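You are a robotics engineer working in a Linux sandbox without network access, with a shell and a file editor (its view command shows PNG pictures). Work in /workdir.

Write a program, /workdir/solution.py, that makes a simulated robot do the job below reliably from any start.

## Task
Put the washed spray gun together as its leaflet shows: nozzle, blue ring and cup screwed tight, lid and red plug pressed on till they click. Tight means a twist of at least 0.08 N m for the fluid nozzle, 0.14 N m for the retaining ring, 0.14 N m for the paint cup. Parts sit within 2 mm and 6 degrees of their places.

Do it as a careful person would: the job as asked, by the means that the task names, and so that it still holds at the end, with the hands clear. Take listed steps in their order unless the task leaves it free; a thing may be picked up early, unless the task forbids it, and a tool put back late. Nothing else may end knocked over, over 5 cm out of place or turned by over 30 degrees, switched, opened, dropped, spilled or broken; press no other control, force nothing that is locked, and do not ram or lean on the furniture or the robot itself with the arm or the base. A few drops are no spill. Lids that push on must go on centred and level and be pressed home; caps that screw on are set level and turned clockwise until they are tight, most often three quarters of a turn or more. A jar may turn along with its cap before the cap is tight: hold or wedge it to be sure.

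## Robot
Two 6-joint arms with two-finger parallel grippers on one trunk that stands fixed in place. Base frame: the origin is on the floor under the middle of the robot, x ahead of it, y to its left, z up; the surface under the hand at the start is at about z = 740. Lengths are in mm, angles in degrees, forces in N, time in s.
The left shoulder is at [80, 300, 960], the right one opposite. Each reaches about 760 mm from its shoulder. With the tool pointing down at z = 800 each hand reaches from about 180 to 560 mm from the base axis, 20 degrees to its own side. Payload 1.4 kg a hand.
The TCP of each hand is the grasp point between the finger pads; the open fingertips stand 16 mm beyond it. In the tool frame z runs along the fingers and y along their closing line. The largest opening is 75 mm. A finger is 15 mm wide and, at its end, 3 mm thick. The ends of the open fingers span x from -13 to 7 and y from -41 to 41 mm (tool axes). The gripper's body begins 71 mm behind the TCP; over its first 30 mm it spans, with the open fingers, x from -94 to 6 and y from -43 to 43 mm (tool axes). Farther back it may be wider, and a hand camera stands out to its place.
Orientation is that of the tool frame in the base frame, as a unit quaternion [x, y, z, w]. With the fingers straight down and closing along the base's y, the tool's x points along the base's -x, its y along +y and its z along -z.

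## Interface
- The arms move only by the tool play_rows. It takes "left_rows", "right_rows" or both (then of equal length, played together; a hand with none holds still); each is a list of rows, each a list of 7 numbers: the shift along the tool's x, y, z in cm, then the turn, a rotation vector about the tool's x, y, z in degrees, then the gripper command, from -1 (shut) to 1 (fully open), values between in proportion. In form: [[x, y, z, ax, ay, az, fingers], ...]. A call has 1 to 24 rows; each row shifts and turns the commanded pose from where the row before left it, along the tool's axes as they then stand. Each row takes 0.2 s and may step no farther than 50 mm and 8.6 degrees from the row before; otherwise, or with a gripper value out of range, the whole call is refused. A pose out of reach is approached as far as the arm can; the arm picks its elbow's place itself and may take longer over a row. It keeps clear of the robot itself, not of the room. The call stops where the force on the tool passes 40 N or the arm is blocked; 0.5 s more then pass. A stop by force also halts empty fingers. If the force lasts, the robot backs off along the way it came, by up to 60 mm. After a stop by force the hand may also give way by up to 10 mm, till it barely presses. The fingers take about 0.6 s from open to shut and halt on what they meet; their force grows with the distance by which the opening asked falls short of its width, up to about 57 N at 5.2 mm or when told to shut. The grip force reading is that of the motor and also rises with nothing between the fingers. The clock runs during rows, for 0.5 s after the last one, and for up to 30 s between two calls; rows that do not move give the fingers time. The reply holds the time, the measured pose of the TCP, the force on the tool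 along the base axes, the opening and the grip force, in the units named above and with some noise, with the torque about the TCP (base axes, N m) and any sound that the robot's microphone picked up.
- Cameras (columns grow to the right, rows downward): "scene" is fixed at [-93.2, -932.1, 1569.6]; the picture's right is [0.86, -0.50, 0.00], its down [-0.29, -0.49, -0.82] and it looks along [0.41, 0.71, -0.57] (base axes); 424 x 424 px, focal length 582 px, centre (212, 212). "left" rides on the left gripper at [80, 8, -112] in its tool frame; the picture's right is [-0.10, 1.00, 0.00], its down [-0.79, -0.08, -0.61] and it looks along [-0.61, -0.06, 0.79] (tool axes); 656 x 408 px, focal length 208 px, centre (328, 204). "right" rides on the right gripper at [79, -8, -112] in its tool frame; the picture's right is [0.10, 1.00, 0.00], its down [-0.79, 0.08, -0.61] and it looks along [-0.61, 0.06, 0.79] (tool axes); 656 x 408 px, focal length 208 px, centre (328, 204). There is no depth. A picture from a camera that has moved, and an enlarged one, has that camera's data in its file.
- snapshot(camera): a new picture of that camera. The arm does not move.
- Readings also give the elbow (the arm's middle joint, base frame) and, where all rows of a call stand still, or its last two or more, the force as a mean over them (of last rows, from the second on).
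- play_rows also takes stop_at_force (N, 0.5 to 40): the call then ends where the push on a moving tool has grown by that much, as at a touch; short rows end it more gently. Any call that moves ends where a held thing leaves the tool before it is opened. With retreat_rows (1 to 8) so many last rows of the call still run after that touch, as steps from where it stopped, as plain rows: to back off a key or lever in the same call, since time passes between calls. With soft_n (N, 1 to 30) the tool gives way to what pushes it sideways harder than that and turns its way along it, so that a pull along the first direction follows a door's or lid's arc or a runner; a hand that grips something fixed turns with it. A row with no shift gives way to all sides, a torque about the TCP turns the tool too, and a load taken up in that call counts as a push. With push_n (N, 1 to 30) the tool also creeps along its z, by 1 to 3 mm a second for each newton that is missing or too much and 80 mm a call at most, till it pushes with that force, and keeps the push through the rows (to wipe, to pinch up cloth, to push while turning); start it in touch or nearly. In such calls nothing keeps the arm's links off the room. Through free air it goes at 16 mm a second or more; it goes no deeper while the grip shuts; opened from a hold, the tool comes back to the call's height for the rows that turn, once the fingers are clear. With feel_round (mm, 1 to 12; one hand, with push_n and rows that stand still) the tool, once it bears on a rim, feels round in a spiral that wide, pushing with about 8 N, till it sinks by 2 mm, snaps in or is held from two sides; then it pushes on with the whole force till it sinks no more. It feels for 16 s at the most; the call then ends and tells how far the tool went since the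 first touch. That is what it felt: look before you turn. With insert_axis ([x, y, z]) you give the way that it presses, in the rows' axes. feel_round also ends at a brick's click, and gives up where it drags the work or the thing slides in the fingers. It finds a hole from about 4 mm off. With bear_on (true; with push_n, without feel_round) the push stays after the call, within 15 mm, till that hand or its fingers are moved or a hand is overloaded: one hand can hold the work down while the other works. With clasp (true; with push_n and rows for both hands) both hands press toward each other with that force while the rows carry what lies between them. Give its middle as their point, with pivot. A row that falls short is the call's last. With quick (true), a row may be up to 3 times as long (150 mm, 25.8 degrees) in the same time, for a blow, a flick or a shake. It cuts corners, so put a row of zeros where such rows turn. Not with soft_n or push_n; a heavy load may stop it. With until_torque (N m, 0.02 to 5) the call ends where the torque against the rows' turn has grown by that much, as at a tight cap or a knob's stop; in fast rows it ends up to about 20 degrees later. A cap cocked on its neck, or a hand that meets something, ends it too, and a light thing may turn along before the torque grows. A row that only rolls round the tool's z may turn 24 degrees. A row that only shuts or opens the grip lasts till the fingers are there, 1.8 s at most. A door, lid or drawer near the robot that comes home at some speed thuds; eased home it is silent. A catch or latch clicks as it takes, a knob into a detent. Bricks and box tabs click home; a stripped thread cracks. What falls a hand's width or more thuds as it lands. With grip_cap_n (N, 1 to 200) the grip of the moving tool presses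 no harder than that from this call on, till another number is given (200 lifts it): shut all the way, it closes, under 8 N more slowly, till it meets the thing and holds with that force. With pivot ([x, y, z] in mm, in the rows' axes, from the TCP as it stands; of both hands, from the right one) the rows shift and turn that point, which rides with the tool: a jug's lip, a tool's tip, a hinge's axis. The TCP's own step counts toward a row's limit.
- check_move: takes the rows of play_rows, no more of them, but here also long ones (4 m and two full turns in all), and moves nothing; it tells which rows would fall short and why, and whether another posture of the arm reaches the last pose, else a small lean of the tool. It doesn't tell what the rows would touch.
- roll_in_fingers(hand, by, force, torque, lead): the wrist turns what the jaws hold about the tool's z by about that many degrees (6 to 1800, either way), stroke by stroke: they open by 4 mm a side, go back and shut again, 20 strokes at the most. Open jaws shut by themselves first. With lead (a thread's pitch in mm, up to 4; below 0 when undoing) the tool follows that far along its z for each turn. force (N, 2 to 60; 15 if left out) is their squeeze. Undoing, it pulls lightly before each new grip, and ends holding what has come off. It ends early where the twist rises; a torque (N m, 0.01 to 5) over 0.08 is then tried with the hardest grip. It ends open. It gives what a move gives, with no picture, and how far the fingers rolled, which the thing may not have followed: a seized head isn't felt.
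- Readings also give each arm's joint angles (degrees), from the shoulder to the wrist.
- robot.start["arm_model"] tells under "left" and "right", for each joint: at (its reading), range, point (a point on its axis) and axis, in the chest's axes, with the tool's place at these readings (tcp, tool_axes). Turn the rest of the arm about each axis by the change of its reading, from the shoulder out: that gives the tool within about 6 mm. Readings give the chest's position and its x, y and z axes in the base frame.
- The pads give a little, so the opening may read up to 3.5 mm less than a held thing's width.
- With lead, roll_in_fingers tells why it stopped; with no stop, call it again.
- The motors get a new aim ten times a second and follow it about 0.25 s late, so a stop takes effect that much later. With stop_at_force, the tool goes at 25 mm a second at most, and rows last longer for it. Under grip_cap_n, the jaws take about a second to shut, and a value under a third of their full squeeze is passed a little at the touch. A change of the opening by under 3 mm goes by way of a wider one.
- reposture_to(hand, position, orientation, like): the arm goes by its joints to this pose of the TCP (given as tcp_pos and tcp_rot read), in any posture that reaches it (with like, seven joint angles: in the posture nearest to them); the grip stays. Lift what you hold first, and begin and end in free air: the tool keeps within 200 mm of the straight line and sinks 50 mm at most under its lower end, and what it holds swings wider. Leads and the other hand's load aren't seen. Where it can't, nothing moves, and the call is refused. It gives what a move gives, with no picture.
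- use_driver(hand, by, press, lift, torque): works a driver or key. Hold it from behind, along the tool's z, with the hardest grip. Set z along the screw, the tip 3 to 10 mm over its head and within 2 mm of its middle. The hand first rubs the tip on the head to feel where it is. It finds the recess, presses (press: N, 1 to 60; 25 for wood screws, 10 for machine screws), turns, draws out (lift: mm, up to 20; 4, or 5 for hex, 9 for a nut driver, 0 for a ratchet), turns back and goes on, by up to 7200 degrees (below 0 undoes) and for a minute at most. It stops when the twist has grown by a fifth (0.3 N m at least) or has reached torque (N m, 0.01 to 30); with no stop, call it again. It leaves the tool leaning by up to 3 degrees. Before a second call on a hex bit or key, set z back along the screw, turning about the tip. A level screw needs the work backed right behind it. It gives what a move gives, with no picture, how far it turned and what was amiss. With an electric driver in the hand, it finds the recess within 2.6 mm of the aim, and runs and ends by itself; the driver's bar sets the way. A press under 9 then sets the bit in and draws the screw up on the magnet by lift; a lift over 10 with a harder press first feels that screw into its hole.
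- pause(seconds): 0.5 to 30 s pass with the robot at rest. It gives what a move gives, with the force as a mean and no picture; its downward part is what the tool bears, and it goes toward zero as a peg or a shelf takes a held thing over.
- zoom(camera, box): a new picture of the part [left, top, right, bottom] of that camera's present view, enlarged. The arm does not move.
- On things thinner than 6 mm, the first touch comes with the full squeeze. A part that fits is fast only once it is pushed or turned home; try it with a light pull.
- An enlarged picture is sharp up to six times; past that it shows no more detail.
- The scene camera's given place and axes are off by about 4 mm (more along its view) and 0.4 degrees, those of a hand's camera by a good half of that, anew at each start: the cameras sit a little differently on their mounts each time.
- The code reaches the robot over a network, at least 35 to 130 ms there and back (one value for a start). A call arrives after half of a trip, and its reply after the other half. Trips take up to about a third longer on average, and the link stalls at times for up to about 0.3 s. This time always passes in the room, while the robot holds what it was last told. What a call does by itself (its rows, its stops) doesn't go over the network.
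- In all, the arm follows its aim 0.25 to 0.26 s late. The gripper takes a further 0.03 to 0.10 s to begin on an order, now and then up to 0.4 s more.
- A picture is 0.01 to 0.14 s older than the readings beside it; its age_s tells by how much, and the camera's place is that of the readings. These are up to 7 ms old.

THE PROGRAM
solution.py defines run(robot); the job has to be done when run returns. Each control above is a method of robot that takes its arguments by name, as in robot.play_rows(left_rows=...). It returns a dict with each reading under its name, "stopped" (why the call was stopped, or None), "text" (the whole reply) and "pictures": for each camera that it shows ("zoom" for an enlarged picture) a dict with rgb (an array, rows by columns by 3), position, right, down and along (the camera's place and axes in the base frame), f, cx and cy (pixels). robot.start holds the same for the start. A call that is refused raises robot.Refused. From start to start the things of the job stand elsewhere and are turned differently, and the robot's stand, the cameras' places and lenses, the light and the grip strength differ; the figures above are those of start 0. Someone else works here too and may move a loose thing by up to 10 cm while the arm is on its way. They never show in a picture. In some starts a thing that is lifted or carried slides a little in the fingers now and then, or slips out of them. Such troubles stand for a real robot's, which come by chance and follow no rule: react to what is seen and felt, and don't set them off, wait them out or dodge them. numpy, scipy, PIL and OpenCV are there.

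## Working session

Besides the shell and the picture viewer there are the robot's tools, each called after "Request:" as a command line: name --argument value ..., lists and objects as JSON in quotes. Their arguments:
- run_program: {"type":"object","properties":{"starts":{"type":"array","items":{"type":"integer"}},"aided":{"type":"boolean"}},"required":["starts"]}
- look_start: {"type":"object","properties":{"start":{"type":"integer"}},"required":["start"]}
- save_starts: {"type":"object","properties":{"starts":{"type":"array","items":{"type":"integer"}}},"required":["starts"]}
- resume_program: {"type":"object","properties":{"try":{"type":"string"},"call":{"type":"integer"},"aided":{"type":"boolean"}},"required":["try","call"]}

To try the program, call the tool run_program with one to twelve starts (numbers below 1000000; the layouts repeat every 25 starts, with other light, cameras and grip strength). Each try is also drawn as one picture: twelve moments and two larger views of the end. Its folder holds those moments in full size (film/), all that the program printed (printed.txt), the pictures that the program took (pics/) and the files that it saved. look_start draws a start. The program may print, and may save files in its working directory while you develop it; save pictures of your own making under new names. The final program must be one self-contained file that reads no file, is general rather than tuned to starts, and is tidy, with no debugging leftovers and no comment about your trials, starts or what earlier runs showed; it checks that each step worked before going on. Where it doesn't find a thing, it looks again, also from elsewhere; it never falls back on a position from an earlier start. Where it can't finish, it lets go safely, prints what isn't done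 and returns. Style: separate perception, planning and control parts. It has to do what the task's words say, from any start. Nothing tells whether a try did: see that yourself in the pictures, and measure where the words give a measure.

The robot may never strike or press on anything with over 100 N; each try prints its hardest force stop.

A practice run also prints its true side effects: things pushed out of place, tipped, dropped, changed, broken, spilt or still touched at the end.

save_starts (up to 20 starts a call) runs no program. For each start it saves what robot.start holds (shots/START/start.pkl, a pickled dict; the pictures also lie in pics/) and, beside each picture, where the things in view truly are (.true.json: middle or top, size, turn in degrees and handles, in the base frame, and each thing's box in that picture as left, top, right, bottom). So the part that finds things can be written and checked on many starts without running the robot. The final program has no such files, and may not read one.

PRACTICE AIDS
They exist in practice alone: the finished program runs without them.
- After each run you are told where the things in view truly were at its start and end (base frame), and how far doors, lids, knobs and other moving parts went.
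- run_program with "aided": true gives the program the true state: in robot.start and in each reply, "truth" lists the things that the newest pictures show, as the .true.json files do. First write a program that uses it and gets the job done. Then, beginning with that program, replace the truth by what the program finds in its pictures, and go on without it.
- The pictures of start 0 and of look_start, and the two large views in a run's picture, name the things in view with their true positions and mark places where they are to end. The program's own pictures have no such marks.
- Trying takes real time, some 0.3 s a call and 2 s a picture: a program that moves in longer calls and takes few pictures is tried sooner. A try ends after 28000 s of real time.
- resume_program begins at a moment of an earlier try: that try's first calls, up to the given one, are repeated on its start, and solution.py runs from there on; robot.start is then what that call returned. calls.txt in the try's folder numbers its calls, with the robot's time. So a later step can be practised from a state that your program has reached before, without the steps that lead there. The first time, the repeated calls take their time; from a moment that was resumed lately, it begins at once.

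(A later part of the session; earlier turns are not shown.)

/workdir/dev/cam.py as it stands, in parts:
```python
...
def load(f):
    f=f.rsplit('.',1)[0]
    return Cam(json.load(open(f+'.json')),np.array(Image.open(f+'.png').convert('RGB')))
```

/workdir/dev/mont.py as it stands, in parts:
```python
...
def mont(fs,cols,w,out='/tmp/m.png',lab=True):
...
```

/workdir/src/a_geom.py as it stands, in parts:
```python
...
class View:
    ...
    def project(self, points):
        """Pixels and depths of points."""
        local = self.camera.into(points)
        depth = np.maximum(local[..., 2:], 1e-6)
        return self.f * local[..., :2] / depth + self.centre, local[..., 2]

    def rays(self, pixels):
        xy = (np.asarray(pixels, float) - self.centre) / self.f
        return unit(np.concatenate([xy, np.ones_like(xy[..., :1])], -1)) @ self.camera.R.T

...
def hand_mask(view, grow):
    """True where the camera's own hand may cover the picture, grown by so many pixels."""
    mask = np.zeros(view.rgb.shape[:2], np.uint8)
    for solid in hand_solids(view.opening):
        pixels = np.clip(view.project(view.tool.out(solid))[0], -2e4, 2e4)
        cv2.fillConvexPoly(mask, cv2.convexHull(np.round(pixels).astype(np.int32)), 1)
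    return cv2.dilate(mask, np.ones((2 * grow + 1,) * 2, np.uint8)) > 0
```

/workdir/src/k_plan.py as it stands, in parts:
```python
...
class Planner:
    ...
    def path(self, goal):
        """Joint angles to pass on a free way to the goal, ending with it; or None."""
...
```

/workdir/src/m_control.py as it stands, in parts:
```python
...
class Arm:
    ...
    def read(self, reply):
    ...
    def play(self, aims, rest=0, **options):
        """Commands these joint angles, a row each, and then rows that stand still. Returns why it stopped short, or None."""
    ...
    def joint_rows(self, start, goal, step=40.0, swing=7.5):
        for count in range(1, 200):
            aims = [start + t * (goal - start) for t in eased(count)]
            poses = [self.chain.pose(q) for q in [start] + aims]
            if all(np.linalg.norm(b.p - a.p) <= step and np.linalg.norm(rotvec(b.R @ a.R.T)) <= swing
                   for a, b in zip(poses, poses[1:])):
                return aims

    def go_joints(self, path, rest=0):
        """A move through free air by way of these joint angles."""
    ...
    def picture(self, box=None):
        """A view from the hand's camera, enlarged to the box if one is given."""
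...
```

Request:
resume_program --try "026_start3" --call 212

```text
start 3: the program ran to its end; ended at 314 s after 17 calls; force stops 0; side effects: gun nozzle is still touched; picture: runs/028_start3/film.png
truly, at the start (base frame, mm): head gasket middle [455.0, 142.0, 758.0], turned -90.0 degrees; air baffle middle [424.0, 82.0, 744.0], turned -81.0 degrees; air cap middle [565.0, 119.0, 757.0], turned -128.0 degrees; stick filter middle [535.0, -235.0, 765.0], turned -90.0 degrees; paint strainer middle [409.0, -179.0, 750.0], turned -114.0 degrees; fluid nozzle middle [506.0, 139.0, 751.0], turned -119.0 degrees; retaining ring middle [714.0, 126.0, 752.0], turned -115.0 degrees; paint cup middle [535.0, -290.0, 790.0], turned -90.0 degrees; cup lid middle [333.0, -321.0, 751.0], turned -63.0 degrees; vent plug middle [620.0, -225.0, 755.0], turned -90.0 degrees; holly diamond middle [500.0, 300.0, 746.0], turned -7.0 degrees; walnut diamond middle [495.0, 370.0, 746.0], turned 5.0 degrees; walnut diamond middle [610.0, 300.0, 746.0], turned 3.0 degrees; holly diamond middle [605.0, 370.0, 746.0], turned -4.0 degrees; padauk square middle [705.0, 295.0, 746.0], turned -95.0 degrees; candle stand top middle [590.0, 545.0, 753.0], turned -90.0 degrees
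truly, at the end (base frame, mm): head gasket middle [475.0, -60.0, 902.0], turned -109.0 degrees; air baffle middle [475.0, -61.0, 908.0], turned -91.0 degrees; air cap middle [565.0, 119.0, 757.0], turned -128.0 degrees; stick filter middle [535.0, -235.0, 765.0], turned -90.0 degrees; paint strainer middle [409.0, -179.0, 750.0], turned -114.0 degrees; fluid nozzle middle [475.0, -60.0, 927.0], turned -170.0 degrees; retaining ring middle [714.0, 126.0, 752.0], turned -115.0 degrees; paint cup middle [535.0, -290.0, 790.0], turned -90.0 degrees; cup lid middle [333.0, -321.0, 751.0], turned -63.0 degrees; vent plug middle [620.0, -225.0, 755.0], turned -90.0 degrees; holly diamond middle [500.0, 300.0, 746.0], turned -7.0 degrees; spray gun leaflet middle [863.0, -181.0, 873.0], turned -93.0 degrees; walnut diamond middle [610.0, 300.0, 746.0], turned 3.0 degrees
None [382.7  38.3 986.7]
296.7 [467.9, -36.0, 907.5] [35.2, 61.2, 0.0, 29.1, 74.1, 67.4, -37.9] [9.2, -10.1, -11.7] [0.26, 0.32, 0.09] 18.4 None
None [457.7  85.6 970.8]
None [457.3  86.1 973.1]
None [458.5  85.2 974.6]
None [459.6  84.7 976.2]
None [460.5  84.  977.2]
298.8 [481.1, -47.2, 931.3] [35.0, 59.2, 0.0, 28.7, 70.5, 66.2, -37.9] [5.5, -3.3, 6.7] [0.02, 0.01, 0.01] 18.4 None
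None [467.3  78.7 984.5]
back, plain
301.1 [487.3, -54.9, 940.4] [39.1, 44.7, 0.0, 55.4, 45.9, 87.5, -1.8] [-5.0, 5.2, 5.7] [-0.1, -0.24, -0.1] 18.6 None
302.7 [476.7, -45.5, 922.6] [39.1, 46.4, 0.0, 54.7, 49.9, 87.7, -1.7] [-5.8, 5.8, -9.2] [0.06, 0.0, -0.08] 18.6 None
forth, plain
305.0 [470.4, -37.4, 911.4] [35.3, 59.4, 0.0, 31.7, 71.8, 67.7, -37.9] [13.8, -12.0, -11.4] [0.28, 0.33, 0.13] 18.6 None
306.6 [480.8, -45.6, 927.0] [35.2, 57.7, 0.0, 32.3, 68.5, 67.0, -37.9] [4.8, -4.8, 0.5] [0.11, 0.02, 0.06] 18.4 None
back, torque
308.8 [480.8, -50.1, 930.5] [39.1, 45.8, 0.0, 54.5, 48.6, 87.6, -1.2] [-6.2, 6.5, -0.4] [-0.09, -0.17, -0.08] 18.6 None
310.4 [476.1, -45.7, 922.9] [39.1, 46.3, 0.0, 54.7, 50.0, 87.6, -1.2] [-6.8, 5.2, -7.5] [-0.03, -0.01, -0.05] 18.6 None
forth, torque
312.6 [468.7, -36.2, 907.8] [35.3, 60.4, 0.0, 30.5, 73.1, 67.8, -37.9] [11.7, -10.5, -13.2] [0.25, 0.31, 0.04] 18.6 None
314.2 [480.9, -45.8, 929.5] [35.1, 58.6, 0.0, 30.1, 69.9, 66.8, -37.9] [7.0, -3.6, 5.0] [0.09, -0.04, 0.04] 18.4 None
```

```bash
cd /workdir && ls runs/028_start3/pics | tail -20; cat dev/mont.py; python3 - <<'E'
import sys,glob;sys.path.insert(0,'dev')
from mont import mont
fs=sorted(glob.glob('runs/028_start3/pics/*zoom*.png'),key=lambda f:int(f.split('/')[-1].split('_')[0]))[-7:]
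print(fs)
mont([fs[i] for i in (0,1,5,6)],2,656)
E
```

```text
245_zoom.json
245_zoom.png
247_zoom.json
247_zoom.png
248_zoom.json
248_zoom.png
249_zoom.json
249_zoom.png
250_zoom.json
250_zoom.png
251_zoom.json
251_zoom.png
253_zoom.json
253_zoom.png
import sys,glob
from PIL import Image,ImageDraw
def mont(fs,cols,w,out='/tmp/m.png',lab=True):
    ims=[Image.open(f).convert('RGB') if isinstance(f,str) else Image.fromarray(f) for f in fs]
    h=max(int(w*i.size[1]/i.size[0]) for i in ims)
    W=Image.new('RGB',(w*cols,h*((len(ims)+cols-1)//cols)))
    for i,m in enumerate(ims):
        m=m.resize((w,int(w*m.size[1]/m.size[0])),Image.LANCZOS)
        if lab: ImageDraw.Draw(m).text((2,2),fs[i].split('/')[-1][:-4] if isinstance(fs[i],str) else str(i),fill=(255,255,0))
        W.paste(m,(w*(i%cols),h*(i//cols)))
    W.save(out)
if __name__=='__main__':
    mont(sys.argv[3:],int(sys.argv[1]),int(sys.argv[2]))
['runs/028_start3/pics/245_zoom.png', 'runs/028_start3/pics/247_zoom.png', 'runs/028_start3/pics/248_zoom.png', 'runs/028_start3/pics/249_zoom.png', 'runs/028_start3/pics/250_zoom.png', 'runs/028_start3/pics/251_zoom.png', 'runs/028_start3/pics/253_zoom.png']
```

View /tmp/m.png

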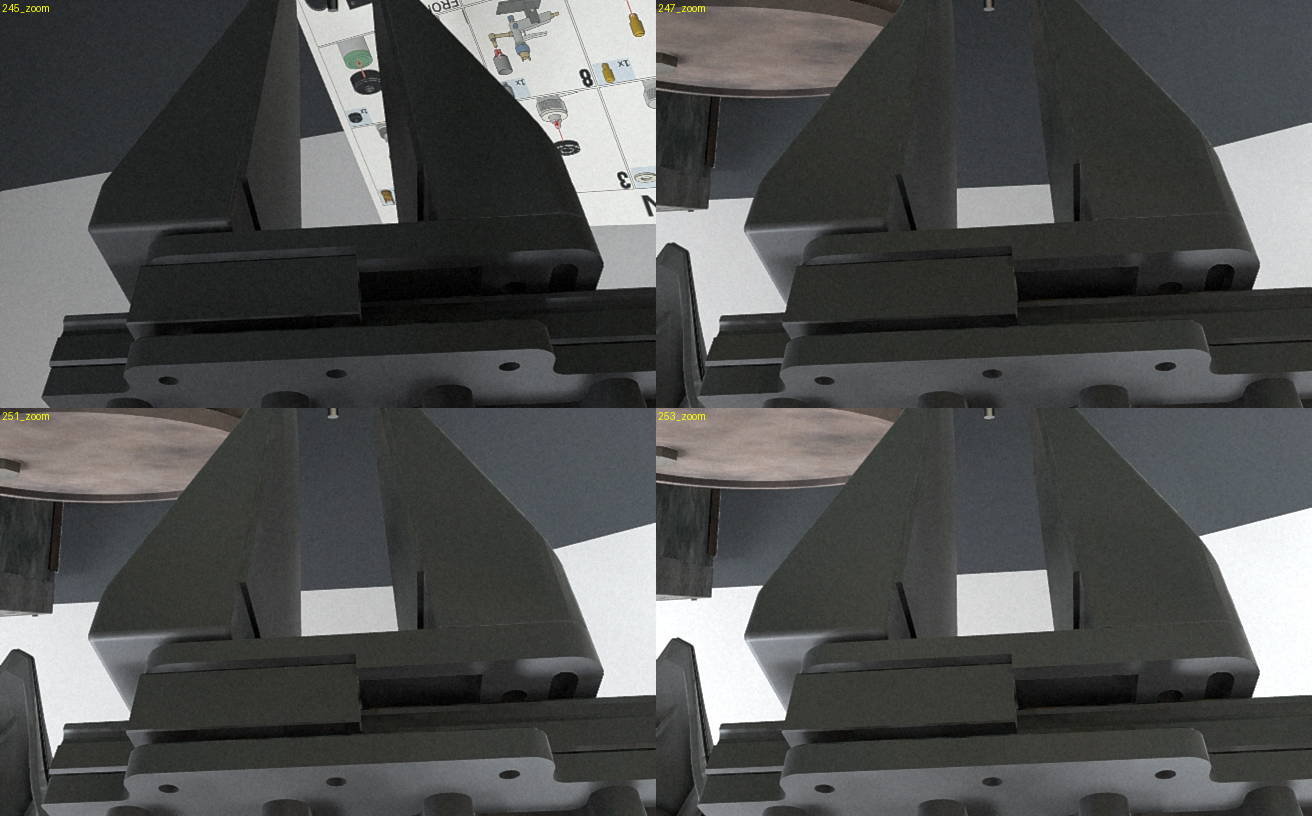

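```bash
cd /workdir && python3 - <<'E'
import pickle
D=pickle.load(open('runs/026_start3/log.pkl','rb'))
n,k,r=D['log'][212]
open('solution.py','w').write(f'''
import numpy as np
def run(robot):
    rows={k['left_rows']!r}
    def p(r): print(r['t'],r['left_tcp_pos'],r['left_joint angles'],r['left_force'],r['left_wrist_torque'],r['left_opening'],r['stopped'])
    def s():
        r=robot.zoom(camera='left',box=[250,130,410,230]);print(np.round(r['pictures']['zoom']['position'],1))
    def g(rows,v): return [r[:6]+[v] for r in rows]
    def half(rows): return [[x/2 for x in r[:6]]+r[6:] for r in rows for _ in (0,1)]
    back=[[-x for x in r[:6]]+[-1] for r in rows[:0:-1]]
    robot.play_rows(left_rows=[[0]*6+[-0.17]]*3)
    p(robot.play_rows(left_rows=g(rows[:1],-0.17)))
    print('forth, open');p(robot.play_rows(left_rows=g(rows[1:],-0.17)));s();p(robot.pause(seconds=1));s()
    print('back, open');p(robot.play_rows(left_rows=g(back,-0.17)));s();p(robot.pause(seconds=1));s()
    robot.play_rows(left_rows=[[0]*6+[-1]]*3,grip_cap_n=45)
    print('forth, slow');p(robot.play_rows(left_rows=half(rows[1:])));p(robot.pause(seconds=1))
    print('back, slow');p(robot.play_rows(left_rows=half(back)));p(robot.pause(seconds=1))
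    print('forth, bits')
    for r in rows[1:]: p(robot.play_rows(left_rows=[r]))
    p(robot.pause(seconds=1))
''')
E
```

```text
(no output)
```

Request:
resume_program --try "026_start3" --call 212

```text
start 3: the program ran to its end; ended at 325 s after 24 calls; force stops 0; side effects: gun nozzle is still touched; picture: runs/029_start3/film.png
truly, at the start (base frame, mm): head gasket middle [455.0, 142.0, 758.0], turned -90.0 degrees; air baffle middle [424.0, 82.0, 744.0], turned -81.0 degrees; air cap middle [565.0, 119.0, 757.0], turned -128.0 degrees; stick filter middle [535.0, -235.0, 765.0], turned -90.0 degrees; paint strainer middle [409.0, -179.0, 750.0], turned -114.0 degrees; fluid nozzle middle [506.0, 139.0, 751.0], turned -119.0 degrees; retaining ring middle [714.0, 126.0, 752.0], turned -115.0 degrees; paint cup middle [535.0, -290.0, 790.0], turned -90.0 degrees; cup lid middle [333.0, -321.0, 751.0], turned -63.0 degrees; vent plug middle [620.0, -225.0, 755.0], turned -90.0 degrees; holly diamond middle [500.0, 300.0, 746.0], turned -7.0 degrees; walnut diamond middle [495.0, 370.0, 746.0], turned 5.0 degrees; walnut diamond middle [610.0, 300.0, 746.0], turned 3.0 degrees; holly diamond middle [605.0, 370.0, 746.0], turned -4.0 degrees; padauk square middle [705.0, 295.0, 746.0], turned -95.0 degrees; candle stand top middle [590.0, 545.0, 753.0], turned -90.0 degrees
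truly, at the end (base frame, mm): head gasket middle [475.0, -60.0, 902.0], turned -109.0 degrees; air baffle middle [475.0, -59.0, 908.0], turned -87.0 degrees; air cap middle [565.0, 119.0, 757.0], turned -128.0 degrees; stick filter middle [535.0, -235.0, 765.0], turned -90.0 degrees; paint strainer middle [409.0, -179.0, 750.0], turned -114.0 degrees; fluid nozzle middle [475.0, -60.0, 927.0], turned -169.0 degrees; retaining ring middle [714.0, 126.0, 752.0], turned -115.0 degrees; paint cup middle [535.0, -290.0, 790.0], turned -90.0 degrees; cup lid middle [333.0, -321.0, 751.0], turned -63.0 degrees; vent plug middle [620.0, -225.0, 755.0], turned -90.0 degrees; holly diamond middle [500.0, 300.0, 746.0], turned -7.0 degrees; spray gun leaflet middle [863.0, -181.0, 873.0], turned -93.0 degrees; walnut diamond middle [610.0, 300.0, 746.0], turned 3.0 degrees
296.4 [476.6, -43.8, 926.5] [39.2, 45.9, 0.0, 54.6, 50.3, 88.5, -0.8] [-4.4, 2.5, -1.5] [0.0, -0.03, 0.05] 31.4 None
forth, open
298.6 [474.0, -42.3, 925.8] [35.2, 57.6, 0.0, 32.5, 70.1, 66.7, -37.7] [6.3, -4.5, 1.6] [0.1, 0.07, 0.02] 31.4 None
[461.2  82.3 982.3]
300.3 [475.3, -43.2, 925.9] [35.2, 57.5, 0.0, 32.7, 69.6, 66.7, -37.8] [6.9, -4.5, 3.4] [0.07, -0.01, 0.06] 31.4 None
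[461.9  81.8 981.8]
back, open
302.6 [479.7, -48.9, 927.7] [39.2, 46.0, 0.0, 54.7, 48.8, 87.8, -1.6] [-6.2, 5.2, -2.9] [-0.08, -0.05, -0.03] 31.4 None
[390.3  42.  983.4]
304.4 [478.0, -46.8, 928.0] [39.2, 46.0, 0.0, 54.4, 49.7, 88.0, -1.5] [-6.2, 3.9, -1.3] [-0.08, -0.01, -0.06] 31.4 None
[389.9  42.4 985.1]
forth, slow
309.9 [476.0, -44.4, 921.9] [35.4, 59.7, 0.0, 29.3, 71.4, 67.2, -37.3] [9.8, -7.1, -0.3] [0.18, 0.31, 0.08] 18.0 None
311.5 [481.3, -48.9, 930.5] [35.2, 57.8, 0.0, 31.6, 68.3, 66.2, -37.6] [-2.2, 1.7, 0.4] [-0.1, -0.11, 0.04] 18.0 None
back, slow
315.3 [477.8, -47.0, 927.5] [39.2, 46.3, 0.0, 53.8, 50.2, 87.7, -1.7] [-8.0, 5.8, 0.5] [-0.11, -0.21, -0.08] 18.0 None
316.9 [477.9, -47.0, 927.7] [39.2, 46.3, 0.0, 53.8, 50.2, 87.8, -1.7] [-5.2, 4.2, 0.7] [-0.07, -0.09, -0.09] 18.0 None
forth, bits
317.7 [478.2, -45.9, 927.8] [38.6, 46.3, 0.0, 53.9, 50.3, 85.6, -4.8] [-0.3, 0.1, -1.0] [-0.02, 0.03, 0.07] 18.0 None
318.5 [478.3, -45.9, 927.4] [38.1, 46.6, 0.0, 53.4, 50.7, 82.4, -9.5] [-7.0, 3.5, 0.0] [0.03, 0.05, 0.07] 18.0 None
319.3 [478.2, -46.0, 928.1] [37.4, 47.7, 0.0, 51.3, 52.7, 78.9, -14.9] [6.3, -3.9, 5.6] [0.12, 0.11, 0.01] 18.0 None
320.1 [478.2, -46.3, 928.2] [36.9, 49.2, 0.0, 48.4, 55.3, 75.9, -19.8] [1.6, 0.4, 3.9] [0.04, 0.02, 0.04] 18.0 None
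320.9 [478.7, -46.6, 928.5] [36.3, 50.8, 0.0, 45.2, 58.1, 72.8, -25.2] [6.2, -4.8, 4.1] [0.07, 0.08, 0.06] 17.9 None
321.7 [479.1, -46.5, 928.4] [35.8, 54.0, 0.0, 39.1, 63.2, 69.8, -31.0] [-2.2, 1.1, 0.0] [-0.04, 0.03, 0.1] 17.9 None
322.8 [480.3, -47.5, 929.6] [35.3, 56.1, 0.0, 35.0, 66.2, 67.4, -35.3] [-3.2, 0.0, 1.0] [0.05, 0.13, 0.1] 17.9 None
323.6 [477.4, -45.3, 924.2] [35.2, 59.1, 0.0, 30.2, 70.5, 66.7, -37.7] [8.6, -6.8, 1.0] [0.07, 0.26, 0.12] 17.9 None
325.1 [481.6, -49.0, 930.6] [35.2, 58.5, 0.0, 30.2, 69.2, 66.4, -37.7] [6.4, -4.2, 5.0] [0.1, 0.11, 0.03] 17.9 None
```

```bash
cd /workdir && python3 - <<'E'
import sys,glob;sys.path.insert(0,'dev')
from mont import mont
fs=sorted(glob.glob('runs/029_start3/pics/*zoom*.png'),key=lambda f:int(f.split('/')[-1].split('_')[0]))[-4:]
mont(fs,2,560)
E
```

```text
(no output)
```

View /tmp/m.png

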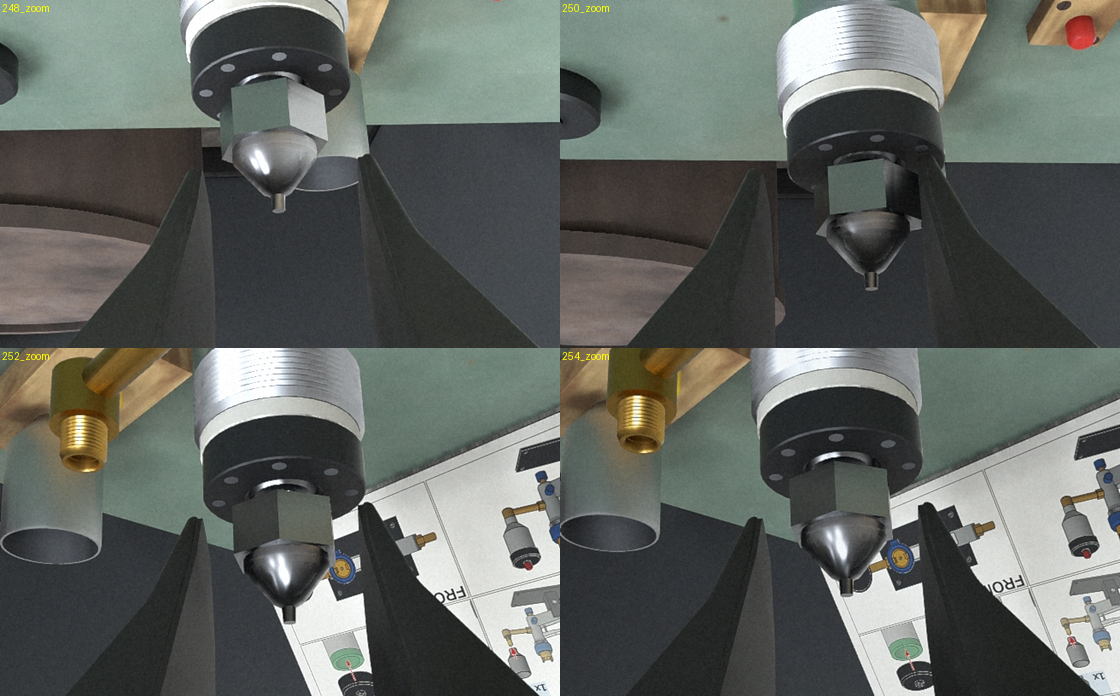

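```bash
cd /workdir && cat > dev/xlag.py <<'E'
np.set_printoptions(precision=2,suppress=True,linewidth=200)
def imrot(a,b):
    g=[cv2.cvtColor(v.rgb,cv2.COLOR_RGB2GRAY) for v in (a,b)]
    p=cv2.goodFeaturesToTrack(g[0],300,0.02,6,mask=(~hand_mask(a,12)).astype(np.uint8))
    q,s,_=cv2.calcOpticalFlowPyrLK(g[0],g[1],p,None)
    p,q=p[s.ravel()>0,0],q[s.ravel()>0,0]
    d=q-p
    # predicted by the readings, for points on the table
    r=a.rays(p);t=(740-a.camera.p[2])/r[:,2];ok=(t>0)&(t<800);X=a.camera.p+r*t[:,None]
    e=(q-b.project(X)[0])[ok]
    return np.median(np.linalg.norm(d[ok],axis=1)),np.median(e,0),np.percentile(np.linalg.norm(e,axis=1),75)
def run(robot):
    arm=Arm(robot,'left')
    def probe(tag,goal,**k):
        q0=arm.q.copy()
        arm.play(arm.joint_rows(arm.aim,goal,**k));a=arm.picture();arm.read(robot.pause(seconds=2));b=arm.picture()
        f,e,m=imrot(a,b);print(tag,(goal-q0).round(0),'at',goal.round(0),'read moved',b.q-a.q,'flow %.2f'%f,'unexplained px',e,'%.2f'%m)
    base=np.array([10,25,85,25,90,0.])
    probe('go',base)
    for j,d in ((0,20),(1,-15),(2,-20),(3,25),(4,-25),(5,-30)):
        probe(f'j{j}',base+d*np.eye(6)[j]);probe(f'j{j}',base)
    a=np.array([9.2,40,54.6,50.3,88.5,-0.8]);b=np.array([5.2,51.5,32.5,70.1,66.7,-37.7])
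    probe('go',a);probe('stroke',b,swing=5.5);probe('back',a,swing=5.5)
    b=np.array([9.2,51.5,32.5,61,88.5,-0.8]);probe('stretch',b,step=10);probe('back',a,step=10)
    b=np.array([5.2,40,54.6,50.3,66.7,-37.7]);probe('wrist',b,swing=5.5);probe('back',a,swing=5.5)
E
cat src/*.py dev/xlag.py > solution.py
```

```text
(no output)
```

Request:
run_program --starts '[3]'

```text
start 3: the program ran to its end; ended at 94 s after 80 calls; force stops 0; side effects: none; picture: runs/030_start3/film.png
truly, at the start (base frame, mm): head gasket middle [455.0, 142.0, 758.0], turned -90.0 degrees; air baffle middle [424.0, 82.0, 744.0], turned -81.0 degrees; air cap middle [565.0, 119.0, 757.0], turned -128.0 degrees; stick filter middle [535.0, -235.0, 765.0], turned -90.0 degrees; paint strainer middle [409.0, -179.0, 750.0], turned -114.0 degrees; fluid nozzle middle [506.0, 139.0, 751.0], turned -119.0 degrees; retaining ring middle [714.0, 126.0, 752.0], turned -115.0 degrees; paint cup middle [535.0, -290.0, 790.0], turned -90.0 degrees; cup lid middle [333.0, -321.0, 751.0], turned -63.0 degrees; vent plug middle [620.0, -225.0, 755.0], turned -90.0 degrees; holly diamond middle [500.0, 300.0, 746.0], turned -7.0 degrees; walnut diamond middle [495.0, 370.0, 746.0], turned 5.0 degrees; walnut diamond middle [610.0, 300.0, 746.0], turned 3.0 degrees; holly diamond middle [605.0, 370.0, 746.0], turned -4.0 degrees; padauk square middle [705.0, 295.0, 746.0], turned -95.0 degrees; candle stand top middle [590.0, 545.0, 753.0], turned -90.0 degrees
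truly, at the end (base frame, mm): head gasket middle [455.0, 142.0, 758.0], turned -90.0 degrees; air baffle middle [424.0, 82.0, 744.0], turned -81.0 degrees; air cap middle [565.0, 119.0, 757.0], turned -128.0 degrees; stick filter middle [535.0, -235.0, 765.0], turned -90.0 degrees; paint strainer middle [409.0, -179.0, 750.0], turned -114.0 degrees; retaining ring middle [714.0, 126.0, 752.0], turned -115.0 degrees; paint cup middle [535.0, -290.0, 790.0], turned -90.0 degrees; cup lid middle [333.0, -321.0, 751.0], turned -63.0 degrees; vent plug middle [620.0, -225.0, 755.0], turned -90.0 degrees; walnut diamond middle [610.0, 300.0, 746.0], turned 3.0 degrees; holly diamond middle [500.0, 300.0, 746.0], turned -7.0 degrees; padauk square middle [705.0, 295.0, 746.0], turned -95.0 degrees; padauk square middle [705.0, 373.0, 746.0], turned -88.0 degrees; candle stand top middle [590.0, 545.0, 753.0], turned -90.0 degrees
15.  0. -0. -0. -0.] at [10. 25. 85. 25. 90.  0.] read moved [ 0.01  0.04  0.01 -0.01  0.01  0.  ] flow 0.71 unexplained px [-0.23  0.38] 0.66
j2 [  0.   0. -20.  -1.  -0.   0.] at [10. 25. 65. 25. 90.  0.] read moved [-0.    0.   -0.06  0.01 -0.   -0.  ] flow 0.57 unexplained px [-0.03 -0.06] 0.18
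j2 [ 0.  0. 19.  0. -0. -0.] at [10. 25. 85. 25. 90.  0.] read moved [0.   0.02 0.02 0.01 0.01 0.01] flow 0.40 unexplained px [-0.04  0.03] 0.19
j3 [ 0.  0. -0. 25. -0.  0.] at [10. 25. 85. 50. 90.  0.] read moved [ 0.   -0.01  0.02  0.01  0.    0.  ] flow 0.18 unexplained px [ 0.01 -0.  ] 0.20
j3 [  0.   0.   0. -25.   0.   0.] at [10. 25. 85. 25. 90.  0.] read moved [ 0.01  0.   -0.03 -0.   -0.    0.  ] flow 0.28 unexplained px [0.   0.01] 0.42
j4 [ -0.   0.  -1.   0. -25.  -0.] at [10. 25. 85. 25. 65.  0.] read moved [-0.    0.01 -0.03  0.01  0.    0.01] flow 0.20 unexplained px [-0.09 -0.  ] 0.16
j4 [ 0.  0.  0. -0. 25.  0.] at [10. 25. 85. 25. 90.  0.] read moved [ 0.03 -0.01  0.01  0.    0.02  0.02] flow 0.11 unexplained px [0.16 0.03] 0.21
j5 [  0.   0.  -0.   0.   0. -30.] at [ 10.  25.  85.  25.  90. -30.] read moved [-0.01  0.02 -0.09  0.04 -0.01  0.02] flow 0.63 unexplained px [-0.08 -0.1 ] 0.31
j5 [-0. -0.  0. -0. -0. 30.] at [10. 25. 85. 25. 90.  0.] read moved [-0.    0.   -0.03  0.   -0.01 -0.  ] flow 0.26 unexplained px [-0.03 -0.06] 0.12
go [ -1.  15. -30.  25.  -2.  -0.] at [ 9. 40. 55. 50. 88. -1.] read moved [ 0.01 -0.05  0.24 -0.07 -0.02 -0.01] flow 5.20 unexplained px [-0.23  4.28] 5.17
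stroke [ -4.  12. -22.  19. -22. -37.] at [  5.  52.  32.  70.  67. -38.] read moved [-0.   -0.    0.05 -0.03 -0.   -0.  ] flow 0.10 unexplained px [ 0.09 -0.11] 0.21
back [  4. -11.  22. -20.  22.  37.] at [ 9. 40. 55. 50. 88. -1.] read moved [ 0.03 -0.01 -0.29  0.01  0.    0.03] flow 5.42 unexplained px [ 0.37 -3.61] 4.27
stretch [ -0.  11. -22.  10.  -0.   0.] at [ 9. 52. 32. 61. 88. -1.] read moved [-0.02 -0.43  0.55 -1.34  0.    0.01] flow 30.50 unexplained px [-0.55 36.27] 43.73
back [  0. -12.  23. -12.  -0.   0.] at [ 9. 40. 55. 50. 88. -1.] read moved [ 0.03  0.03 -0.36  0.43  0.01  0.03] flow 42.25 unexplained px [  4.48 -41.71] 48.21
wrist [ -4.   0.   0.   0. -22. -37.] at [  5.  40.  55.  50.  67. -38.] read moved [-0.01  0.03 -0.01  0.02  0.01  0.01] flow 0.13 unexplained px [ 0.07 -0.12] 0.22
back [ 4. -0.  0. -0. 21. 37.] at [ 9. 40. 55. 50. 88. -1.] read moved [ 0.09  0.09 -0.37  0.16  0.17  0.22] flow 1.01 unexplained px [ 0.77 -0.06] 1.06
```

```bash
cd /workdir && head -8 runs/030_start3/printed.txt; tail -30 runs/030_start3/calls.txt | tr '\n' ';'; python3 - <<'E'
import sys,glob,json;sys.path.insert(0,'dev')
from mont import mont
fs=sorted(glob.glob('runs/030_start3/pics/*left*.png'),key=lambda f:int(f.split('/')[-1].split('_')[0]))[-8:-4]
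for f in fs: print(open(f[:-3]+'json').read().replace('\n','').replace('  ',''))
mont(fs,2,656)
E
```

```text
go [ 10.  -2.  -7. -36.   0.   0.] at [10. 25. 85. 25. 90.  0.] read moved [ 0.01  0.02 -0.    0.   -0.02  0.01] flow 0.51 unexplained px [ 0.06 -0.55] 0.80
j0 [20. -0.  1. -1.  0. -0.] at [30. 25. 85. 25. 90.  0.] read moved [-0.    0.02  0.02 -0.02 -0.    0.  ] flow 0.22 unexplained px [-0.02  0.05] 0.21
j0 [-20.   0.   0.  -0.   0.   0.] at [10. 25. 85. 25. 90.  0.] read moved [-0.01 -0.01 -0.01  0.01 -0.02  0.01] flow 0.40 unexplained px [ 0.76 -0.13] 1.01
j1 [ -0. -15.   0.  -0.  -0.  -0.] at [10. 10. 85. 25. 90.  0.] read moved [-0.   -0.01 -0.04 -0.01  0.   -0.  ] flow 0.84 unexplained px [ 0.11 -0.19] 0.26
j1 [-0. 15.  0. -0. -0. -0.] at [10. 25. 85. 25. 90.  0.] read moved [ 0.01  0.04  0.01 -0.01  0.01  0.  ] flow 0.71 unexplained px [-0.23  0.38] 0.66
j2 [  0.   0. -20.  -1.  -0.   0.] at [10. 25. 65. 25. 90.  0.] read moved [-0.    0.   -0.06  0.01 -0.   -0.  ] flow 0.57 unexplained px [-0.03 -0.06] 0.18
j2 [ 0.  0. 19.  0. -0. -0.] at [10. 25. 85. 25. 90.  0.] read moved [0.   0.02 0.02 0.01 0.01 0.01] flow 0.40 unexplained px [-0.04  0.03] 0.19
j3 [ 0.  0. -0. 25. -0.  0.] at [10. 25. 85. 50. 90.  0.] read moved [ 0.   -0.01  0.02  0.01  0.    0.  ] flow 0.18 unexplained px [ 0.01 -0.  ] 0.20
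51 59.8 s pause;52 59.9 s snapshot;53 60.9 s play_rows;54 61.0 s snapshot;55 63.6 s pause;56 63.8 s snapshot;57 66.6 s play_rows;58 66.7 s snapshot;59 69.3 s pause;60 69.4 s snapshot;61 71.8 s play_rows;62 71.9 s snapshot;63 74.5 s pause;64 74.6 s snapshot;65 76.1 s play_rows;66 76.2 s snapshot;67 78.9 s pause;68 79.0 s snapshot;69 80.4 s play_rows;70 80.5 s snapshot;71 83.1 s pause;72 83.2 s snapshot;73 85.7 s play_rows;74 85.8 s snapshot;75 88.4 s pause;76 88.5 s snapshot;77 90.9 s play_rows;78 91.0 s snapshot;79 93.6 s pause;80 93.7 s snapshot;{"position": [488.7, 239.6, 1033.1], "right": [0.2655, 0.9631, 0.0437], "down": [0.3024, -0.1262, 0.9448], "along": [0.9154, -0.2377, -0.3248], "f": 207.6, "cx": 328.0, "cy": 204.0, "age_s": 0.018}
{"position": [491.4, 239.3, 1033.5], "right": [0.264, 0.9635, 0.0459], "down": [0.2826, -0.1228, 0.9513], "along": [0.9222, -0.2382, -0.3047], "f": 207.6, "cx": 328.0, "cy": 204.0, "age_s": 0.045}
{"position": [468.9, 242.7, 1025.8], "right": [0.2644, 0.9632, 0.0482], "down": [0.264, -0.1203, 0.9569], "along": [0.9276, -0.2404, -0.2861], "f": 207.6, "cx": 328.0, "cy": 204.0, "age_s": 0.046}
{"position": [468.4, 242.5, 1027.2], "right": [0.2645, 0.9632, 0.0479], "down": [0.2658, -0.1205, 0.9565], "along": [0.9271, -0.2403, -0.2878], "f": 207.6, "cx": 328.0, "cy": 204.0, "age_s": 0.02}
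```

View /tmp/m.png

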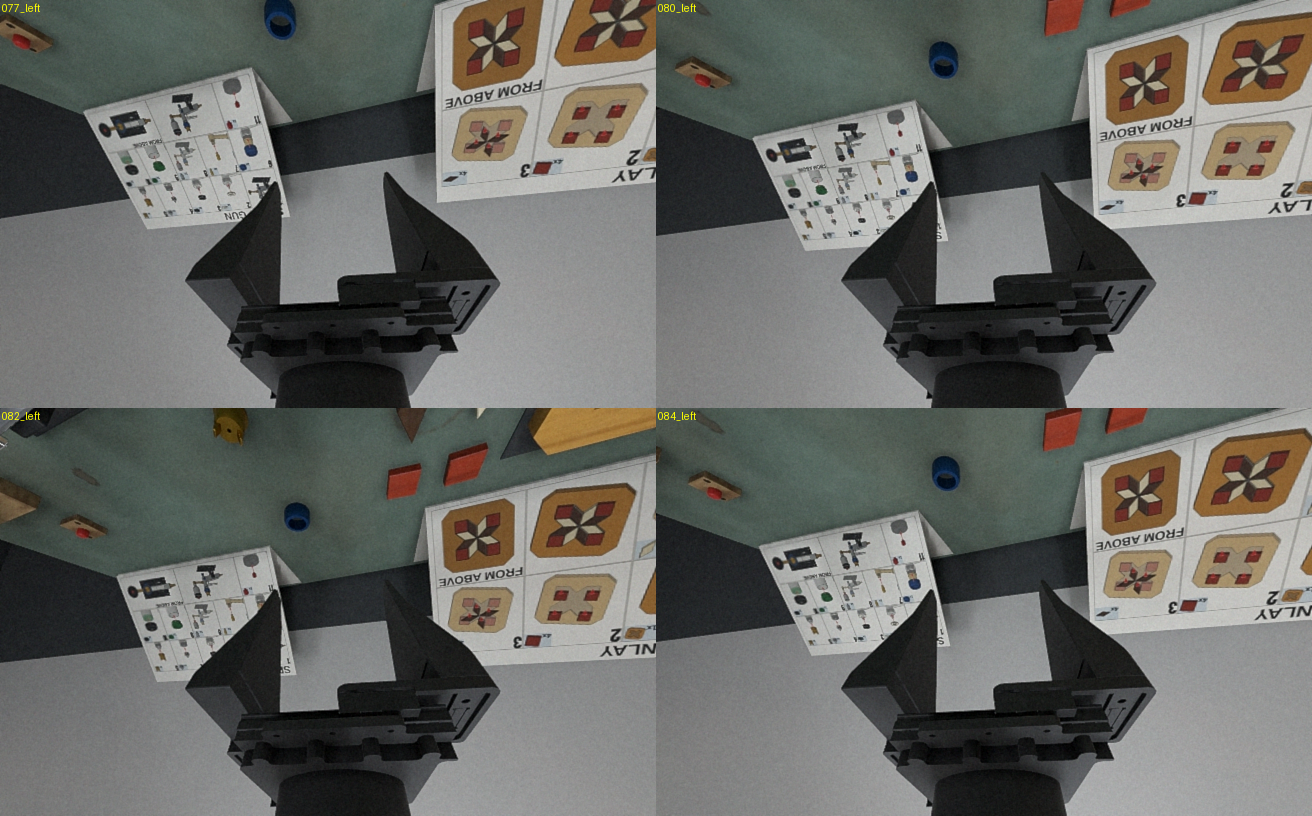

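```bash
cd /workdir && python3 - <<'E'
s=open('dev/xlag.py').read()
s=s[:s.index('def run')]+'''
def run(robot):
    arm=Arm(robot,'right')
    def probe(tag,d,n,scene=False):
        q0=arm.aim.copy();goal=q0+np.array(d,float)
        t0=robot.pause(seconds=0.5)['t']
        arm.play([q0+(goal-q0)*(k+1)/n for k in range(n)])
        if scene: robot.snapshot(camera='scene')
        a=arm.picture();r=robot.pause(seconds=2.5);arm.read(r);b=arm.picture()
        if scene: robot.snapshot(camera='scene')
        f,e,m=imrot(a,b);print(tag,d,n,'at',goal.round(0),'dt %.1f'%(r['t']-t0-3.7-0.2*n),'read moved',(b.q-a.q)[1:4],'px',e)
    def go(q): arm.go_joints([np.array(q,float)]);robot.pause(seconds=2)
    def both(d,n,**k): probe('+',d,n,**k);probe('-',[-x for x in d],n,**k)
    go([-9,30,55,35,88,0])
    both([0,11,-22,11,0,0],4,scene=True)
    both([0,11,-22,11,0,0],6)
    both([0,11,-22,11,0,0],10)
    both([0,0,-22,22,0,0],4)
    both([0,0,-22,0,0,0],4)
    both([0,16,-16,0,0,0],3)
    go([-9,10,100,15,88,0])
    both([0,11,-22,11,0,0],4)
    both([0,11,-22,11,0,0],8)
'''
open('dev/xlag.py','w').write(s)
E
cat src/*.py dev/xlag.py > solution.py
```

```text
(no output)
```

Request:
run_program --starts '[3]'

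```text
start 3: the program crashed; ended at 62 s after 51 calls; force stops 0; side effects: none; picture: runs/031_start3/film.png
truly, at the start (base frame, mm): head gasket middle [455.0, 142.0, 758.0], turned -90.0 degrees; air baffle middle [424.0, 82.0, 744.0], turned -81.0 degrees; air cap middle [565.0, 119.0, 757.0], turned -128.0 degrees; stick filter middle [535.0, -235.0, 765.0], turned -90.0 degrees; paint strainer middle [409.0, -179.0, 750.0], turned -114.0 degrees; fluid nozzle middle [506.0, 139.0, 751.0], turned -119.0 degrees; retaining ring middle [714.0, 126.0, 752.0], turned -115.0 degrees; paint cup middle [535.0, -290.0, 790.0], turned -90.0 degrees; cup lid middle [333.0, -321.0, 751.0], turned -63.0 degrees; vent plug middle [620.0, -225.0, 755.0], turned -90.0 degrees; holly diamond middle [500.0, 300.0, 746.0], turned -7.0 degrees; walnut diamond middle [495.0, 370.0, 746.0], turned 5.0 degrees; walnut diamond middle [610.0, 300.0, 746.0], turned 3.0 degrees; holly diamond middle [605.0, 370.0, 746.0], turned -4.0 degrees; padauk square middle [705.0, 295.0, 746.0], turned -95.0 degrees; candle stand top middle [590.0, 545.0, 753.0], turned -90.0 degrees
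truly, at the end (base frame, mm): head gasket middle [455.0, 142.0, 758.0], turned -90.0 degrees; air baffle middle [424.0, 82.0, 744.0], turned -81.0 degrees; air cap middle [565.0, 119.0, 757.0], turned -128.0 degrees; stick filter middle [535.0, -235.0, 765.0], turned -90.0 degrees; paint strainer middle [409.0, -179.0, 750.0], turned -114.0 degrees; fluid nozzle middle [506.0, 139.0, 751.0], turned -119.0 degrees; retaining ring middle [714.0, 126.0, 752.0], turned -115.0 degrees; paint cup middle [535.0, -290.0, 790.0], turned -90.0 degrees; cup lid middle [333.0, -321.0, 751.0], turned -63.0 degrees; holly diamond middle [500.0, 300.0, 746.0], turned -7.0 degrees; walnut diamond middle [495.0, 370.0, 746.0], turned 5.0 degrees; walnut diamond middle [610.0, 300.0, 746.0], turned 3.0 degrees; holly diamond middle [605.0, 370.0, 746.0], turned -4.0 degrees; padauk square middle [705.0, 295.0, 746.0], turned -95.0 degrees; candle stand top middle [590.0, 545.0, 753.0], turned -90.0 degrees; padauk square middle [705.0, 373.0, 746.0], turned -88.0 degrees
y/_core/_methods.py:136: RuntimeWarning: invalid value encountered in divide
  ret = um.true_divide(
Traceback (most recent call last):
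  File "solution.py", line 2209, in run
    both([0,0,-22,0,0,0],4)
    ~~~~^^^^^^^^^^^^^^^^^^^
  File "solution.py", line 2203, in both
    def both(d,n,**k): probe('+',d,n,**k);probe('-',[-x for x in d],n,**k)
                       ~~~~~^^^^^^^^^^^^^
  File "solution.py", line 2201, in probe
    f,e,m=imrot(a,b);print(tag,d,n,'at',goal.round(0),'dt %.1f'%(r['t']-t0-3.7-0.2*n),'read moved',(b.q-a.q)[1:4],'px',e)
          ~~~~~^^^^^
  File "solution.py", line 2190, in imrot
    return np.median(np.linalg.norm(d[ok],axis=1)),np.median(e,0),np.percentile(np.linalg.norm(e,axis=1),75)
                                                                  ~~~~~~~~~~~~~^^^^^^^^^^^^^^^^^^^^^^^^^^^^^
IndexError: index -1 is out of bounds for axis 0 with size 0
```

```bash
cd /workdir && cat runs/031_start3/printed.txt; python3 - <<'E'
import sys,glob,json;sys.path.insert(0,'dev')
from mont import mont
import numpy as np
from PIL import Image
fs=sorted(glob.glob('runs/031_start3/pics/*scene*.png'),key=lambda f:int(f.split('/')[-1].split('_')[0]))[-4:]
I=[np.array(Image.open(f).convert('L')) for f in fs]
mont([np.dstack([I[0],I[1],I[1]]),np.dstack([I[2],I[3],I[3]])],2,700)
E
```

```text
+ [0, 11, -22, 11, 0, 0] 4 at [-9. 41. 34. 45. 88.  0.] dt 0.3 read moved [ 0.05 -0.12  0.05] px [0.11 0.02]
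- [0, -11, 22, -11, 0, 0] 4 at [-9. 30. 56. 34. 88.  0.] dt 0.3 read moved [-0.03  0.04 -0.01] px [ 0.37 -0.02]
+ [0, 11, -22, 11, 0, 0] 6 at [-9. 41. 34. 45. 88.  0.] dt 0.1 read moved [-0.03  0.06 -0.05] px [0.   0.01]
- [0, -11, 22, -11, 0, 0] 6 at [-9. 30. 56. 34. 88.  0.] dt 0.1 read moved [-0.02  0.04 -0.01] px [ 0.02 -0.05]
+ [0, 11, -22, 11, 0, 0] 10 at [-9. 41. 34. 45. 88.  0.] dt 0.1 read moved [-0.03  0.04 -0.04] px [ 0.02 -0.11]
- [0, -11, 22, -11, 0, 0] 10 at [-9. 30. 56. 34. 88.  0.] dt 0.1 read moved [-0.03  0.05 -0.02] px [-0.01 -0.07]
+ [0, 0, -22, 22, 0, 0] 4 at [-9. 30. 34. 56. 88.  0.] dt 0.1 read moved [-0.   -0.02 -0.  ] px [ 0.11 -0.03]
- [0, 0, 22, -22, 0, 0] 4 at [-9. 30. 56. 34. 88.  0.] dt 0.1 read moved [ 0.03 -0.02  0.03] px [0.11 0.05]
numpy/_core/fromnumeric.py:3860: RuntimeWarning: Mean of empty slice.
  return _methods._mean(a, axis=axis, dtype=dtype,
numpy/_core/_methods.py:144: RuntimeWarning: invalid value encountered in divide
  ret = ret.dtype.type(ret / rcount)
numpy/_core/_methods.py:136: RuntimeWarning: invalid value encountered in divide
  ret = um.true_divide(
Traceback (most recent call last):
  File "solution.py", line 2209, in run
    both([0,0,-22,0,0,0],4)
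    ~~~~^^^^^^^^^^^^^^^^^^^
  File "solution.py", line 2203, in both
    def both(d,n,**k): probe('+',d,n,**k);probe('-',[-x for x in d],n,**k)
                       ~~~~~^^^^^^^^^^^^^
  File "solution.py", line 2201, in probe
    f,e,m=imrot(a,b);print(tag,d,n,'at',goal.round(0),'dt %.1f'%(r['t']-t0-3.7-0.2*n),'read moved',(b.q-a.q)[1:4],'px',e)
          ~~~~~^^^^^
  File "solution.py", line 2190, in imrot
    return np.median(np.linalg.norm(d[ok],axis=1)),np.median(e,0),np.percentile(np.linalg.norm(e,axis=1),75)
                                                                  ~~~~~~~~~~~~~^^^^^^^^^^^^^^^^^^^^^^^^^^^^^
IndexError: index -1 is out of bounds for axis 0 with size 0
```

View /tmp/m.png

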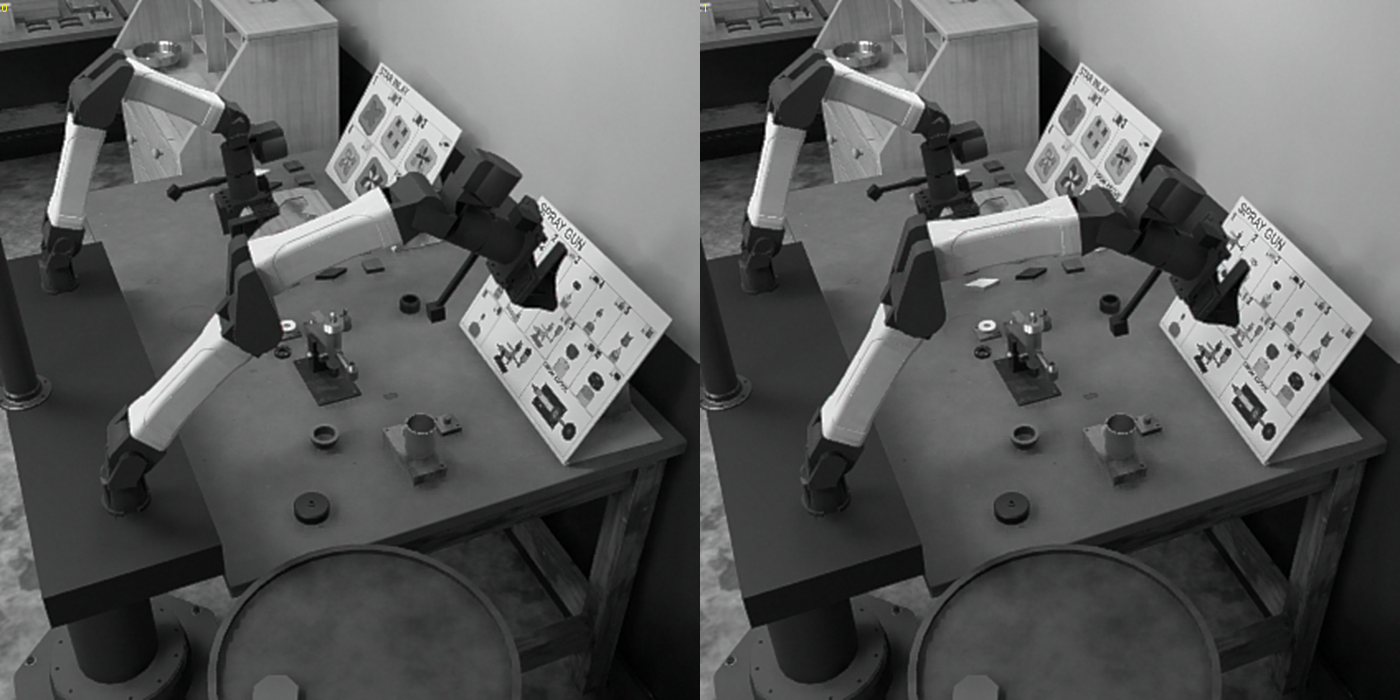

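```bash
cd /workdir && python3 - <<'E'
s=open('dev/xlag.py').read()
s=s[:s.index('def run')].replace("    return np.median(np.linalg.norm(d[ok]","    if ok.sum()<3: return 0,np.median(d,0),0\n    return np.median(np.linalg.norm(d[ok]")+'''
def run(robot):
    def probe(tag,d,n,scene=False):
        q0=arm.aim.copy();goal=q0+np.array(d,float)
        arm.play([q0+(goal-q0)*(k+1)/n for k in range(n)]);F=arm.force
        if scene: robot.snapshot(camera='scene')
        a=arm.picture();r=robot.pause(seconds=2.5);arm.read(r);b=arm.picture()
        if scene: robot.snapshot(camera='scene')
        f,e,m=imrot(a,b);print(arm.hand,tag,d,n,'at',goal.round(0),'read moved',(b.q-a.q)[1:4],'px',e,F,arm.force)
    def go(q): arm.go_joints([np.array(q,float)]);robot.pause(seconds=2)
    def both(d,n,**k): probe('+',d,n,**k);probe('-',[-x for x in d],n,**k)
    for h,s in (('left',1),('right',-1)):
        arm=Arm(robot,h)
        go([s*9,30,55,35,88,0]);both([0,11,-22,11,0,0],4)
        go([s*9,30,55,50,88,0]);both([0,11,-22,11,0,0],4)
        go([s*9,40,55,35,88,0]);both([0,11,-22,11,0,0],4)
        go([s*9,40,55,50,88,0]);both([0,11,-22,11,0,0],4,scene=True)
        both([0,0,0,11,0,0],4)
'''
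open('dev/xlag.py','w').write(s)
E
cat src/*.py dev/xlag.py > solution.py
```

```text
(no output)
```

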